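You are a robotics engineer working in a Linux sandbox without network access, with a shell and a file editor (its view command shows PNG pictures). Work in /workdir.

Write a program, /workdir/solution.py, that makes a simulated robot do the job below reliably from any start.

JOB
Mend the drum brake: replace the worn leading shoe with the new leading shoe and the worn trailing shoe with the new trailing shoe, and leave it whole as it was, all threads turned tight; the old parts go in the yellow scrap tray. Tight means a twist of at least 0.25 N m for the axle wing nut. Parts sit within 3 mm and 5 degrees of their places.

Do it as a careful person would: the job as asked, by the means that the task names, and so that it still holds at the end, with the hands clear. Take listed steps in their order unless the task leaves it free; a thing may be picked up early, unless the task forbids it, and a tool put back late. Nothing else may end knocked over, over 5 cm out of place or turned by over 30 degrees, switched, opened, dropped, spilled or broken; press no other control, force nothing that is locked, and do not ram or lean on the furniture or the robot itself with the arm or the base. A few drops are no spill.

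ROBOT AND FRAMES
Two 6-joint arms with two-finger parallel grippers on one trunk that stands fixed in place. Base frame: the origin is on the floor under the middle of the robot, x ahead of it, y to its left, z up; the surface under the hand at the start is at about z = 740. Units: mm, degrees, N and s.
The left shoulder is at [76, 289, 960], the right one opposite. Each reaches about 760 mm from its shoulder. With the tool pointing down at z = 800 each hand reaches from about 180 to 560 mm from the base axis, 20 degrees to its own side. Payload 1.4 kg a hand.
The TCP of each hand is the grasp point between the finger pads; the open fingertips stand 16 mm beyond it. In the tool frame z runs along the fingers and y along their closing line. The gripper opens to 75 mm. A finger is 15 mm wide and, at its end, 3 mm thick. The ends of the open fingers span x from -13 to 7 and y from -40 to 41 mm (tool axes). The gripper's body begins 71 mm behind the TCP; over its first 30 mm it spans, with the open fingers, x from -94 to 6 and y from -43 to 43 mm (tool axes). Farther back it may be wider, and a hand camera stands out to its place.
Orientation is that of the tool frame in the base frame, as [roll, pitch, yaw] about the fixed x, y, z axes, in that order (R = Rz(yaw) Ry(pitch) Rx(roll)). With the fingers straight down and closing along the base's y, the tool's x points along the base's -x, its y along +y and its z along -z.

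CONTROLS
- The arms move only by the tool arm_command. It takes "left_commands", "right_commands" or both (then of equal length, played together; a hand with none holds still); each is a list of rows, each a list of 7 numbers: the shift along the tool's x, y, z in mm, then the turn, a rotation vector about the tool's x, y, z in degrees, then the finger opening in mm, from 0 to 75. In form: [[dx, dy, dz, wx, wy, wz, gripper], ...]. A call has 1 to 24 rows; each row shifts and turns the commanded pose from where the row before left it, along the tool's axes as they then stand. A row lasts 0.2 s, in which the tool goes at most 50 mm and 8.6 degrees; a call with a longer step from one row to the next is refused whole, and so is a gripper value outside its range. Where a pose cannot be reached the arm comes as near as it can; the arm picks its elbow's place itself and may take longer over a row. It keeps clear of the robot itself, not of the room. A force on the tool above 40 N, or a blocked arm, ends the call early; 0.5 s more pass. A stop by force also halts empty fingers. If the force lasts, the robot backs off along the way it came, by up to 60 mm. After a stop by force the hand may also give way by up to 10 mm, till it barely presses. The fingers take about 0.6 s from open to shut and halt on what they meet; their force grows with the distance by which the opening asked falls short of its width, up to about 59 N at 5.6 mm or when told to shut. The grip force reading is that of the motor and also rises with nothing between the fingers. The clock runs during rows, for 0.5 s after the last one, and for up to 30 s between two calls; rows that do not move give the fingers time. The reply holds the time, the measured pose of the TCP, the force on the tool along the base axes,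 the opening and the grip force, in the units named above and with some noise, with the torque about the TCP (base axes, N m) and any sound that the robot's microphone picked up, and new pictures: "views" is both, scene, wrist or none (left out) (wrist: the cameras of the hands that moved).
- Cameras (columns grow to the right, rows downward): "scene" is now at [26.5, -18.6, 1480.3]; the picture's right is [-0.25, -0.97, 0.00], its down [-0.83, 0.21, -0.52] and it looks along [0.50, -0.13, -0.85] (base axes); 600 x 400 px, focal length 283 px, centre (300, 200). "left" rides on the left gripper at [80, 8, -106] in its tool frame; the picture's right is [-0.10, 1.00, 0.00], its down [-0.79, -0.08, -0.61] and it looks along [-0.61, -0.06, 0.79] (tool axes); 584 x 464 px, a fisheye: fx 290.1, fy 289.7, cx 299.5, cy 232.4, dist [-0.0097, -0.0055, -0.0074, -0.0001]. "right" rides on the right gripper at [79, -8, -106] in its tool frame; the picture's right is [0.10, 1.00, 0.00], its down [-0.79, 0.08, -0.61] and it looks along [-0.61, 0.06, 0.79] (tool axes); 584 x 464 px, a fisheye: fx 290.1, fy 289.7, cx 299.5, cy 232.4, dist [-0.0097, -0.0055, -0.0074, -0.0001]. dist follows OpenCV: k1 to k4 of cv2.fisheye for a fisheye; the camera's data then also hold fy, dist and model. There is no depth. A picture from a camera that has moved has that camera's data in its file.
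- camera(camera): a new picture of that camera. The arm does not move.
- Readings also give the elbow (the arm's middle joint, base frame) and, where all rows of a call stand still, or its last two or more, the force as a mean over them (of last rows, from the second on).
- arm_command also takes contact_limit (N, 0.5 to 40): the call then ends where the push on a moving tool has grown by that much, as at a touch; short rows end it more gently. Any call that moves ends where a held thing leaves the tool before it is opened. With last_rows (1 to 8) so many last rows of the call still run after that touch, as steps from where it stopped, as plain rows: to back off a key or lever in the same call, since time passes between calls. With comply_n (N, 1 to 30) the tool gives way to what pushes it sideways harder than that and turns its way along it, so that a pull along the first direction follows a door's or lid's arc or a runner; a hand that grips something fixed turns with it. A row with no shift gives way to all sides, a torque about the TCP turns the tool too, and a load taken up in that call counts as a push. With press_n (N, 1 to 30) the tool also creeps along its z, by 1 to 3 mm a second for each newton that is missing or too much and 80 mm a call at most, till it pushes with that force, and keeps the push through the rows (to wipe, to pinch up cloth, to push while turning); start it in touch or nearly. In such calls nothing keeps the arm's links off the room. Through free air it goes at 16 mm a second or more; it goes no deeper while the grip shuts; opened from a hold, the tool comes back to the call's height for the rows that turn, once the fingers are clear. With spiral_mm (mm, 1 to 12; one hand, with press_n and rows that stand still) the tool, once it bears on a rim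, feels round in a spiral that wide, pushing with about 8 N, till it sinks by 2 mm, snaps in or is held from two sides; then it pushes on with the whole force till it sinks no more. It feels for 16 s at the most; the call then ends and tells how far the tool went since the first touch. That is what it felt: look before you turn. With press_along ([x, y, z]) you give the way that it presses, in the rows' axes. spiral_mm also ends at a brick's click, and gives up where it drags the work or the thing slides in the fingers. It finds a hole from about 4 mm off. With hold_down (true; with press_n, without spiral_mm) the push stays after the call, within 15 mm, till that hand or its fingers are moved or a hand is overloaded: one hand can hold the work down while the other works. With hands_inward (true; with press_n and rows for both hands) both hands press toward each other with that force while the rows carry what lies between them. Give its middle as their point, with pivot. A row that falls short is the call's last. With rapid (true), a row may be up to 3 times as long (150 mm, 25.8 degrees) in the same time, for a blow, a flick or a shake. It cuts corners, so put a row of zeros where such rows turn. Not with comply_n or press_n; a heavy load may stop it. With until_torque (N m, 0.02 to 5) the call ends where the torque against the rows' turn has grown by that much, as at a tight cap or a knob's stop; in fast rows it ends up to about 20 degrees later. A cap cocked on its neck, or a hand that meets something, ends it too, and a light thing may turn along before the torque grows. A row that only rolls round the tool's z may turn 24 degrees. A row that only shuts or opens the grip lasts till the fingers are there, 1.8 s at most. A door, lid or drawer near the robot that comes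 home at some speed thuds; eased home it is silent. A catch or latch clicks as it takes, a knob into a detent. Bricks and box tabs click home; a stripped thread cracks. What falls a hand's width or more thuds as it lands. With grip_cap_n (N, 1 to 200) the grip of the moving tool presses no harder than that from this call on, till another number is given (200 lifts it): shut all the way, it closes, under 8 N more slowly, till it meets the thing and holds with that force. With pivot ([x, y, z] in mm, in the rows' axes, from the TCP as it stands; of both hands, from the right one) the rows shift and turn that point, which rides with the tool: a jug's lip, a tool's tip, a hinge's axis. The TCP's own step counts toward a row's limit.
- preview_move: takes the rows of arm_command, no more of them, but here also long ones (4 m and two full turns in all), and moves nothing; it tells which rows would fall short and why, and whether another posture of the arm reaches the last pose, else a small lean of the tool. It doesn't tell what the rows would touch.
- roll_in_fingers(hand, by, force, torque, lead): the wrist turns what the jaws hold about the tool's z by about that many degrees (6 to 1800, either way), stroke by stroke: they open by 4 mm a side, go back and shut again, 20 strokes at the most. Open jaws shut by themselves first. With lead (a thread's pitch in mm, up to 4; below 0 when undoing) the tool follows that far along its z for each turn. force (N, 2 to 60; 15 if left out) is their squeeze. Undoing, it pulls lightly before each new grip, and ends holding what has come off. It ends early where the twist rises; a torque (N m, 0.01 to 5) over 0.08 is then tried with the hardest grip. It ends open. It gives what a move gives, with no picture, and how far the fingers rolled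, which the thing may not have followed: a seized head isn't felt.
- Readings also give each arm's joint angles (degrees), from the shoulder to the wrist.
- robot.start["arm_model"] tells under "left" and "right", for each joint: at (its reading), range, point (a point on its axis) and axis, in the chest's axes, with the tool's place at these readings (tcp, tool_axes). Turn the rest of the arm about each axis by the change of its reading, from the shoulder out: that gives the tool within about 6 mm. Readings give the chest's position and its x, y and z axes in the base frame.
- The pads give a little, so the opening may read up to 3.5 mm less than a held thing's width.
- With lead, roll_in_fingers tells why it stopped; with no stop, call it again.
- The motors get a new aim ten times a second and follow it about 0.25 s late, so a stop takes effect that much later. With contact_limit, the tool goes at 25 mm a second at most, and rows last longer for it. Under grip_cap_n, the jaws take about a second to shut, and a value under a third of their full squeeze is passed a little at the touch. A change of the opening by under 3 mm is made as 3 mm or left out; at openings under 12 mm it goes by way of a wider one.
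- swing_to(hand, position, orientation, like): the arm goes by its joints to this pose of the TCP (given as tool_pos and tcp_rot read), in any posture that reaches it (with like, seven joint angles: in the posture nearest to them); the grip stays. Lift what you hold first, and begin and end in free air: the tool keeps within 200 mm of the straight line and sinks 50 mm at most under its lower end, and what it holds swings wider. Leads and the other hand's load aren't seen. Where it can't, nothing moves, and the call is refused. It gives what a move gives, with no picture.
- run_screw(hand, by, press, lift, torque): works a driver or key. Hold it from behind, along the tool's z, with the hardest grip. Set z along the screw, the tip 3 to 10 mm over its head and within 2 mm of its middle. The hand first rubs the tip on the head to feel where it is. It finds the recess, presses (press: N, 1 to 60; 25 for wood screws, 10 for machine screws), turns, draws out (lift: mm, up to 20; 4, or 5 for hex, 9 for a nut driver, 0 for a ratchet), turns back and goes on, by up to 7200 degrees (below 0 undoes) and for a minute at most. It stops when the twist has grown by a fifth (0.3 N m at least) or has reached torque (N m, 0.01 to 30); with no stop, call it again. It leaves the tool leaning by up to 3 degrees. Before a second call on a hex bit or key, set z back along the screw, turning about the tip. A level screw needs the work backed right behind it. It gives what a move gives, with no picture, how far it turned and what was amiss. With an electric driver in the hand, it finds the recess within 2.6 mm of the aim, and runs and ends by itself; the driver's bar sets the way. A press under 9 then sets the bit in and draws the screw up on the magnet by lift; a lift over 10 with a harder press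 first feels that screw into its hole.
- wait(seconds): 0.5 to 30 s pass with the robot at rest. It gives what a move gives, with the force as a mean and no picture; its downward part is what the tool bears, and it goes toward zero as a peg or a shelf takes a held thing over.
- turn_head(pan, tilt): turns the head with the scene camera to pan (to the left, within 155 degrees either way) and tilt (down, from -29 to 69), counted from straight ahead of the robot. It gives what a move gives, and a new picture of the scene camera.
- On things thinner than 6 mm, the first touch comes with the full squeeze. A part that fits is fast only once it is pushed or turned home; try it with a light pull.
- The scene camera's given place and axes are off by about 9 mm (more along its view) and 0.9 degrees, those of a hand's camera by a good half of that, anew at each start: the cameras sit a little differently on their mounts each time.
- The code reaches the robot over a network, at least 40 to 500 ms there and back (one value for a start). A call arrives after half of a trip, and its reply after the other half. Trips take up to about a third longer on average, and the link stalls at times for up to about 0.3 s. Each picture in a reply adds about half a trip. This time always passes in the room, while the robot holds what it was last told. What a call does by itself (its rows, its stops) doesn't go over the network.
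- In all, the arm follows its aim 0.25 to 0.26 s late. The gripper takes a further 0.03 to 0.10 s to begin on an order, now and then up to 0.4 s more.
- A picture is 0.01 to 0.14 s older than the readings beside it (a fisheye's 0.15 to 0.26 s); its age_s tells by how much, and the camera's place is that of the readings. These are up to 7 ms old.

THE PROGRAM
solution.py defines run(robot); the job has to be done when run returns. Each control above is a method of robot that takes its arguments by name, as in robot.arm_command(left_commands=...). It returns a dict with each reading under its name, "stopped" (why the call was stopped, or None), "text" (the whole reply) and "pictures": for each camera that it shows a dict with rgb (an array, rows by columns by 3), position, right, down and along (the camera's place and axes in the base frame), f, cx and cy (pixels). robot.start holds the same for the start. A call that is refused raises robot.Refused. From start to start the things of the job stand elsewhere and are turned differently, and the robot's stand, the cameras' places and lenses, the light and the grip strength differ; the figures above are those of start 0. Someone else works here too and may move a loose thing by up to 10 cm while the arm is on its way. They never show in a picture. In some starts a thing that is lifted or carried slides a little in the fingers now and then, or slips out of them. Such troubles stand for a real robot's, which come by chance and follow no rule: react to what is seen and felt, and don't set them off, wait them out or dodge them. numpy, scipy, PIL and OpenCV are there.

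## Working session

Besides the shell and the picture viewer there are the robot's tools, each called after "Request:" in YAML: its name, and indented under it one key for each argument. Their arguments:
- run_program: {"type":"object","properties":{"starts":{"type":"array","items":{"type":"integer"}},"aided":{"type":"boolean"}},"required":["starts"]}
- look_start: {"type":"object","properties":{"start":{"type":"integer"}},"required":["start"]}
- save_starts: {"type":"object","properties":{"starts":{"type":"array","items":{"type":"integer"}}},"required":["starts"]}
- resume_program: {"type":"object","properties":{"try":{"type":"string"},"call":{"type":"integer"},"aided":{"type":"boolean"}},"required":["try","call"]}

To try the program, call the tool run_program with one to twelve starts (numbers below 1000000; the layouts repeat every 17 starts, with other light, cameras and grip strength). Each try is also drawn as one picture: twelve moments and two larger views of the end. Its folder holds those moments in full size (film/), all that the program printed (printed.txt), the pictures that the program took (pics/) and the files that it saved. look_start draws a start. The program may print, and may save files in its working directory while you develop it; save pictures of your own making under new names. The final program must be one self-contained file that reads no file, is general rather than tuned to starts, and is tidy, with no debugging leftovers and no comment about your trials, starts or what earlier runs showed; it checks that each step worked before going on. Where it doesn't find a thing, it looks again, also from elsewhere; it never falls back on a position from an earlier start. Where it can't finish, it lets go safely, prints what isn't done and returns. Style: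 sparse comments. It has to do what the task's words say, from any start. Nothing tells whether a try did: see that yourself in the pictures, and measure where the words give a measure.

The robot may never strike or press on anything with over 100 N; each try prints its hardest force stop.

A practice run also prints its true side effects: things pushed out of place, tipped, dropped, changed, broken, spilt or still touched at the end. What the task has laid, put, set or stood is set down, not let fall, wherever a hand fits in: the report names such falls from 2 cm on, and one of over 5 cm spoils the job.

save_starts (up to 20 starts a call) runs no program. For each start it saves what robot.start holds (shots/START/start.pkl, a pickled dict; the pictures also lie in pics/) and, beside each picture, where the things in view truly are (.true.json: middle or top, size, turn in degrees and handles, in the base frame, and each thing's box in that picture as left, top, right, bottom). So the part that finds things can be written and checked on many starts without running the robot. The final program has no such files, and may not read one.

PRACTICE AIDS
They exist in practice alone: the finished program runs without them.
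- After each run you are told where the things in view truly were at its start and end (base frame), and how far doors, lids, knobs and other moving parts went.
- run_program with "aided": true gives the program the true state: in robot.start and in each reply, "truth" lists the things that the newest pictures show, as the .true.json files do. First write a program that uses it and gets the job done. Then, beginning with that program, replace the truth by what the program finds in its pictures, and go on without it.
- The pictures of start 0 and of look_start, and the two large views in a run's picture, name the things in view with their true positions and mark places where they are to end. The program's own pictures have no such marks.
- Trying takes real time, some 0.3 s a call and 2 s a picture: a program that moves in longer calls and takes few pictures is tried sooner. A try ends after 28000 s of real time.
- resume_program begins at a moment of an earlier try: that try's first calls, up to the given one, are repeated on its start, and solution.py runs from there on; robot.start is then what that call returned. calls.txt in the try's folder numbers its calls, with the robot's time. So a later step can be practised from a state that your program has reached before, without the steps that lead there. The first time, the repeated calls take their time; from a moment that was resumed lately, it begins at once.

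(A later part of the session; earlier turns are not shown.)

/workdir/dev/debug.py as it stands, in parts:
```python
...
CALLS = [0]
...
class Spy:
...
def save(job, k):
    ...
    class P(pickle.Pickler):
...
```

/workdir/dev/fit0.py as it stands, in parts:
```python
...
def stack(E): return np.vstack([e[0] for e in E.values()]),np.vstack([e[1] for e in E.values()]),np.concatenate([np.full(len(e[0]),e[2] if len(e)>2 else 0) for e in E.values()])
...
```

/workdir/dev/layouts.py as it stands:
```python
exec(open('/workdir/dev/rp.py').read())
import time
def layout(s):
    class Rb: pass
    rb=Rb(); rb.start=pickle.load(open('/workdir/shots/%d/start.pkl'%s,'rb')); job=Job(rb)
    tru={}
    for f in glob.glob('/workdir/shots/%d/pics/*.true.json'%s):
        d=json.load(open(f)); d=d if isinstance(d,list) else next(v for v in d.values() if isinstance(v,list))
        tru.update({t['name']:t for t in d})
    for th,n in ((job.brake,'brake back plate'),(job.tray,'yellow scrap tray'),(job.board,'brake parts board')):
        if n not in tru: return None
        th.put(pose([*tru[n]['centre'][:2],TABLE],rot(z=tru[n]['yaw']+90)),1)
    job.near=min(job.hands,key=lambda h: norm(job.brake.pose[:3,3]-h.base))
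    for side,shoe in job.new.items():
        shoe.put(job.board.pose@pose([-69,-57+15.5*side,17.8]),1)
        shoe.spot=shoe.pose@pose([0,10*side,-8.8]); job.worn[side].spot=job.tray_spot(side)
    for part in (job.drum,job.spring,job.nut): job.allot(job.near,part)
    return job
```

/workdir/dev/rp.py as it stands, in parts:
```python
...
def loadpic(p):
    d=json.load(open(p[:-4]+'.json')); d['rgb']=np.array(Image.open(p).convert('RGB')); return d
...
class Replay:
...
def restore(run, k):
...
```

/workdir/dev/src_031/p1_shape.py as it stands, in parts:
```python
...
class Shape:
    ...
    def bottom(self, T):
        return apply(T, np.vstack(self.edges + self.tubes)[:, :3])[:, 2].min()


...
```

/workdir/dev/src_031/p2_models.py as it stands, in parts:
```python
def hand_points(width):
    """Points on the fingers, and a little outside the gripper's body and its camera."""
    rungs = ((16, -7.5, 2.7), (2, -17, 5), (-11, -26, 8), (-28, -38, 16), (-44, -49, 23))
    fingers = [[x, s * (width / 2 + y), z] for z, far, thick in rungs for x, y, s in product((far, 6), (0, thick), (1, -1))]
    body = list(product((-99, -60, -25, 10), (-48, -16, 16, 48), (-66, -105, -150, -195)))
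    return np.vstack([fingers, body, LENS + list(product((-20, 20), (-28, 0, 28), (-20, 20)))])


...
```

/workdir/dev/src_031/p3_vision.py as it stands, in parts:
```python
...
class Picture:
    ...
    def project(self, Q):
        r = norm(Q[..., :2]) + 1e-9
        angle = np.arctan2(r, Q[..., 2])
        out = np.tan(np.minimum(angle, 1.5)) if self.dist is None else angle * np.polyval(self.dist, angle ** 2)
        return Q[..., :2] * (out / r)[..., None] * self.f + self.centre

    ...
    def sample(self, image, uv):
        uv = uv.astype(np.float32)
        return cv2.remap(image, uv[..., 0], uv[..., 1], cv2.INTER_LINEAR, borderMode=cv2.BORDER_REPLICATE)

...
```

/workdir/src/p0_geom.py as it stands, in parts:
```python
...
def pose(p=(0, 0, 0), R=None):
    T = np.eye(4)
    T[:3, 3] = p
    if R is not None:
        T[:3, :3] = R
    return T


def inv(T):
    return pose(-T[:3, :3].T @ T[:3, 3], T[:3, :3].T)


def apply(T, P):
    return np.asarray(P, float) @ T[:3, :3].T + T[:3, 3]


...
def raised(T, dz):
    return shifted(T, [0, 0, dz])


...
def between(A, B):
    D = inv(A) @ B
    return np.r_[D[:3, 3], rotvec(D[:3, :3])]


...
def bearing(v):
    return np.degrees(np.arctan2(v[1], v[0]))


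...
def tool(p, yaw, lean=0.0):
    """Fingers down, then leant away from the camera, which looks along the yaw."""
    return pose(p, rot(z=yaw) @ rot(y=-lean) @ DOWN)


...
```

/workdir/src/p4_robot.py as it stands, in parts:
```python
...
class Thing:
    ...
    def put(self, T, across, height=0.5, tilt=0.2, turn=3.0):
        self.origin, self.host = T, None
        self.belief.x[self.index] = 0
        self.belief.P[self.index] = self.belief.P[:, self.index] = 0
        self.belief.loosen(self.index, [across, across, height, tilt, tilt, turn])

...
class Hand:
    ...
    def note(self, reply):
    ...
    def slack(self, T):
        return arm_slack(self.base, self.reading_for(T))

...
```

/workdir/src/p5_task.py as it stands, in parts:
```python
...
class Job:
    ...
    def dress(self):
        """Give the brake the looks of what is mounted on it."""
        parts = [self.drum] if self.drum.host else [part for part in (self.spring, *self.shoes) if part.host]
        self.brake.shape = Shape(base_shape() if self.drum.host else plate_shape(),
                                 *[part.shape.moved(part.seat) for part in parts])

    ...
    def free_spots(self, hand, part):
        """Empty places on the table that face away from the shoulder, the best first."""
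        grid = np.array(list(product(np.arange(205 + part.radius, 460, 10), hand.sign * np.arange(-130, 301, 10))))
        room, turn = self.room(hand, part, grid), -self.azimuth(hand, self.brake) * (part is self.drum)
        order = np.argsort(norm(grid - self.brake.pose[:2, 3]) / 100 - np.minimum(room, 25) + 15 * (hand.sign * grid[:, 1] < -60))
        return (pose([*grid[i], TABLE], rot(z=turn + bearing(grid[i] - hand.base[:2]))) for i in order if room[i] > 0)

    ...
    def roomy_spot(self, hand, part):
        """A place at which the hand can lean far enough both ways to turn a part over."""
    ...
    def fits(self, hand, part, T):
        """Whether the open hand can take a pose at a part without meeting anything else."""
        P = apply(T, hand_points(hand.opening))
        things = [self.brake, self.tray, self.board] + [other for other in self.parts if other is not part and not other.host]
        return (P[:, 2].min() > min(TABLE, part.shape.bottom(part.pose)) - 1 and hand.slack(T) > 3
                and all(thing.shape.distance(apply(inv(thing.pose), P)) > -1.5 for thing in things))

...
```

View /tmp/m.png

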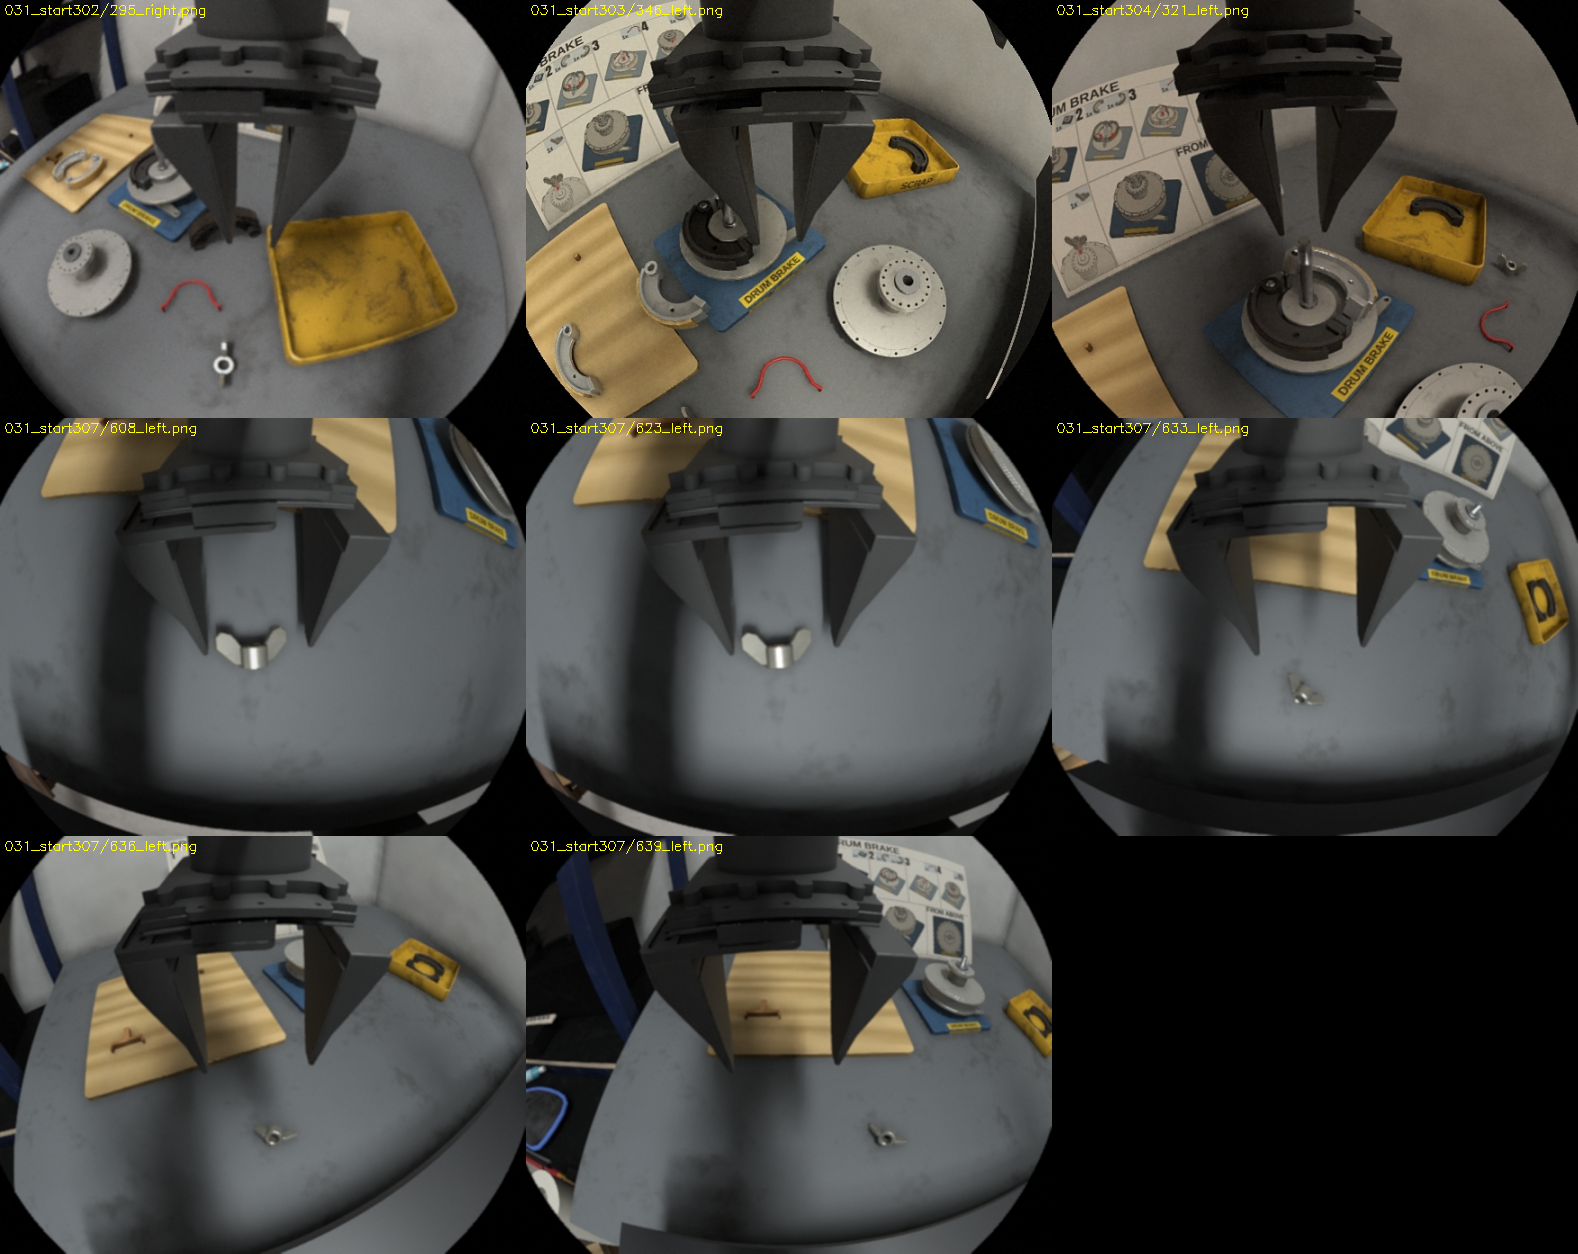

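```bash
cd /workdir; cat > /tmp/a.py <<'E'
exec(open('/workdir/dev/layouts.py').read())
job=restore('031_start300',8); hand=job.near; part=job.spring
print(between(np.eye(4),part.pose), part.spot[:3,3], [p.pose[:2,3] for p in job.parts])
hand.opening=75
S=job.roomy_spot(hand,part); print('roomy',S is not part.spot,between(np.eye(4),S), len(list(job.free_spots(hand,part))))
for point,line,width in part.holds:
    hand.opening=min(width+13,75)
    for turn in (90,-90):
        print([ (lean,up) for lean in range(-40,51,10) for up in range(6) if job.fits(hand,part,raised(tool(apply(part.pose, point), bearing(part.pose[:3, :3] @ line) + turn, lean) @ pose([0.7, 0, -9]),up))][:8])
T=tool(apply(part.pose, part.holds[0][0]),0,20) @ pose([0.7, 0, -9]); P=apply(T,hand_points(75)); print(P[:,2].min(),part.shape.bottom(part.pose),hand.slack(T))
t=time.time(); [job.fits(hand,part,raised(T,5)) for _ in range(100)]; print((time.time()-t)*10,'ms')
for s in range(17):
    job=layout(s)
    for part in (job.drum,job.spring,job.nut): part.put(part.spot@part.rests[0],1)
    job.dress(); out=[]
    for hand,part,o in ((job.left,job.new[-1],21),(job.near,job.spring,75),(job.near,job.nut,60)):
        hand.opening=o; S=job.roomy_spot(hand,part); out+=[len(list(job.free_spots(hand,part))), S[:2,3].round() if S is not part.spot else None]
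    print(s,out)
E
python3 /tmp/a.py
```

```text
[ 340.   269.   741.4   -1.7 -178.8   -3.7] [333. 270. 740.] [array([338.6,  28.3]), array([340., 269.]), array([346.6, 165.3]), array([ 517.6, -196.6]), array([ 501.6, -162.1]), array([509.8,  85.2]), array([508.9,  85.6])]
roomy True [333.  260.  740.    0.    0.   51.6] 27
[]
[(-30, 4), (-30, 5), (-20, 3), (-20, 4), (-20, 5), (-10, 2), (-10, 3), (-10, 4)]
[]
[(0, 5)]
736.2660389487469 739.9093902063668 54.99648715488473
2.185852527618408 ms
0 [5, array([320., 150.]), 46, array([ 343., -130.]), 88, array([ 373., -230.])]
1 [1, None, 34, array([323., 120.]), 56, array([343., 210.])]
2 [0, None, 63, array([343., 300.]), 54, array([343., 190.])]
3 [14, array([320., 160.]), 41, array([283., 120.]), 8, array([ 333., -200.])]
4 [15, array([320., 160.]), 60, array([ 353., -230.]), 66, array([293.,  60.])]
5 [0, None, 29, array([353., 170.]), 37, array([343., 260.])]
6 [5, None, 32, array([333., 180.]), 51, array([343., 270.])]
7 [43, array([320.,  90.]), 59, array([ 343., -200.]), 62, array([ 353., -300.])]
8 [0, None, 18, array([333., 150.]), 29, array([343., 240.])]
9 [2, None, 26, array([333., 140.]), 50, array([343., 230.])]
10 [2, None, 30, array([333., 170.]), 47, array([343., 260.])]
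11 [0, None, 52, array([343., 190.]), 67, array([343., 280.])]
12 [0, None, 59, array([343., 120.]), 48, array([343., 230.])]
13 [10, None, 37, array([333., 170.]), 56, array([343., 260.])]
14 [0, None, 14, array([333., 140.]), 31, array([343., 230.])]
15 [22, array([310.,  90.]), 29, array([ 333., -180.]), 38, array([ 343., -270.])]
16 [0, None, 63, array([343., 270.]), 44, array([343., 190.])]
```

```bash
cd /workdir; cat > /tmp/a.py <<'E'
exec(open('/workdir/dev/layouts.py').read())
for s in (0,1,2,4,8,11):
    job=layout(s)
    for part in (job.drum,job.spring,job.nut): part.put(part.spot@part.rests[0],1)
    job.dress(); hand=job.left; hand.opening=21
    for side,part in job.new.items():
        for dx in (0,-35):
            p=apply(part.spot,[dx,29*side,0])
            print(s,side,p.round(),[(lean,[y for y in range(-180,180,15) if job.fits(hand,part,tool(p+[0,0,z],y,lean))]) for lean,z in ((-63,62),)],[y for y in range(-180,180,15) if job.fits(hand,part,tool(p+[0,0,22],y,45))])
E
python3 /tmp/a.py | cut -c1-200
```

```text
0 -1 [476. 130. 749.] [(-63, [-135, -120, 75, 90])] [-105, -90, -75, -60, -45, -30, -15, 0, 15, 30, 45, 60, 75]
0 -1 [441. 130. 749.] [(-63, [-135, -120, 75, 90])] [-120, -105, -90, -75, -60, -45, -30, -15, 0, 15]
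0 1 [476. 240. 749.] [(-63, [-120, -105, 90, 105])] [-105, -90, -75, -60, -45, -30, -15, 0, 15, 30, 45, 60, 75]
0 1 [441. 240. 749.] [(-63, [-135, -120, -105, 90, 105])] [-90, -75, -60, -45, -30, -15, 0, 15, 30, 45, 60, 75]
1 -1 [476. 180. 749.] [(-63, [-135, -120, 75, 90, 105])] [-105, -90, -75, -60, -45, -30, -15, 0, 15, 30, 45, 60, 75]
1 -1 [441. 180. 749.] [(-63, [-135, -120, -105, 75, 90, 105])] [-105, -90, -75, -60, -45, -30, -15, 0, 15, 30, 45, 60, 75]
1 1 [476. 290. 749.] [(-63, [-120, -105, 90, 105, 120])] [-90, -75, -60, -45, -30, -15, 0, 15, 30, 45, 60, 75, 90]
1 1 [441. 290. 749.] [(-63, [-120, -105, -90, 90, 105, 120])] [-90, -75, -60, -45, -30, -15, 0, 15, 30, 45, 60, 75, 90]
2 -1 [478. 246. 749.] [(-63, [-120, -105, 90])] [-90, -75, -60, -45, -30, -15, 0, 15, 30, 45, 60, 75]
2 -1 [443. 246. 749.] [(-63, [-120, -105, 90])] [-90, -75, -60, -45, -30, -15, 0, 15, 30, 45, 60, 75]
2 1 [480. 355. 749.] [(-63, [-105, -90, 105, 120])] [-75, -60, -45, -30, -15, 0, 15, 30, 45, 60, 75, 90]
2 1 [445. 355. 749.] [(-63, [-105, -90, 105, 120, 135])] [-75, -60, -45, -30, -15, 0, 15, 30, 45, 60, 75, 90]
4 -1 [480.  85. 749.] [(-63, [-135, 90])] [-120, -105, -90, -75, -60, -45, -30, -15, 0, 15, 30, 45, 60]
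4 -1 [445.  85. 749.] [(-63, [-150, -135, 75, 90])] [-120, -105, -90, -75, -60, -45, -30, -15, 0, 15, 30, 45, 60]
4 1 [478. 194. 749.] [(-63, [-135, -120, 90, 105])] [-105, -90, -75, -60, -45, -30, -15, 0, 15, 30, 45, 60, 75]
4 1 [443. 194. 749.] [(-63, [-135, -120, 75, 90, 105])] [-105, -90, -75, -60, -45, -30, -15, 0, 15, 30, 45, 60, 75]
8 -1 [476. 230. 749.] [(-63, [-120, -105, 90, 105])] [-105, -90, -75, -60, -45, -30, -15, 0, 15, 30, 45, 60, 75]
8 -1 [441. 230. 749.] [(-63, [-135, -120, -105, 90, 105])] [-105, -90, -75, -60, -45, -30, -15, 0, 15, 30, 45, 60, 75]
8 1 [476. 340. 749.] [(-63, [-105, -90, 105, 120])] [-90, -75, -60, -45, -30, -15, 0, 15, 30, 45, 60, 75, 90]
8 1 [441. 340. 749.] [(-63, [-120, -105, -90, 105, 120])] [-75, -60, -45, -30, -15, 0, 15, 30, 45, 60, 75, 90]
11 -1 [476. 280. 749.] [(-63, [-120, -105, 90, 105, 120])] [-90, -75, -60, -45, -30, -15, 0, 15, 30, 45, 60, 75, 90]
11 -1 [441. 280. 749.] [(-63, [-120, -105, -90, 90, 105, 120])] [-90, -75, -60, -45, -30, -15, 0, 15, 30, 45, 60, 75, 90]
11 1 [476. 390. 749.] [(-63, [-105, -90, 105, 120, 135])] [-75, -60, -45, -30, -15, 0, 15, 30, 45, 60, 75, 90, 105]
11 1 [441. 390. 749.] [(-63, [-105, -90, -75, 105, 120, 135])] [-75, -60, -45, -30, -15, 0, 15, 30, 45, 60, 75, 90, 105]
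```

```bash
cd /workdir; cat > /tmp/a.py <<'E'
exec(open('/workdir/dev/layouts.py').read())
ims=[]
for run in ('031_start300','031_start304'):
    job=restore(run,1); r=Replay(run,0)
    cs=[c for c in r.files if c<=CALLS[0] and r.files[c].endswith('left.png')]
    pic=Picture(loadpic(r.files[cs[-2]])); 
    hand=job.left; hand.reading=None; hand.note(r.L[cs[-2]-1][3])
    M=inv(hand.camera)@job.board.pose
    g=np.stack(np.meshgrid(np.arange(170,-170,-0.7),np.arange(170,-170,-0.7),indexing='ij'),-1)
    uv=pic.project(apply(M,np.dstack([g,np.full(g.shape[:2],9)])))
    ims.append(pic.sample(pic.rgb,uv))
Image.fromarray(np.hstack(ims)).save('/tmp/m.png')
E
python3 /tmp/a.py
```

```text
(no output)
```

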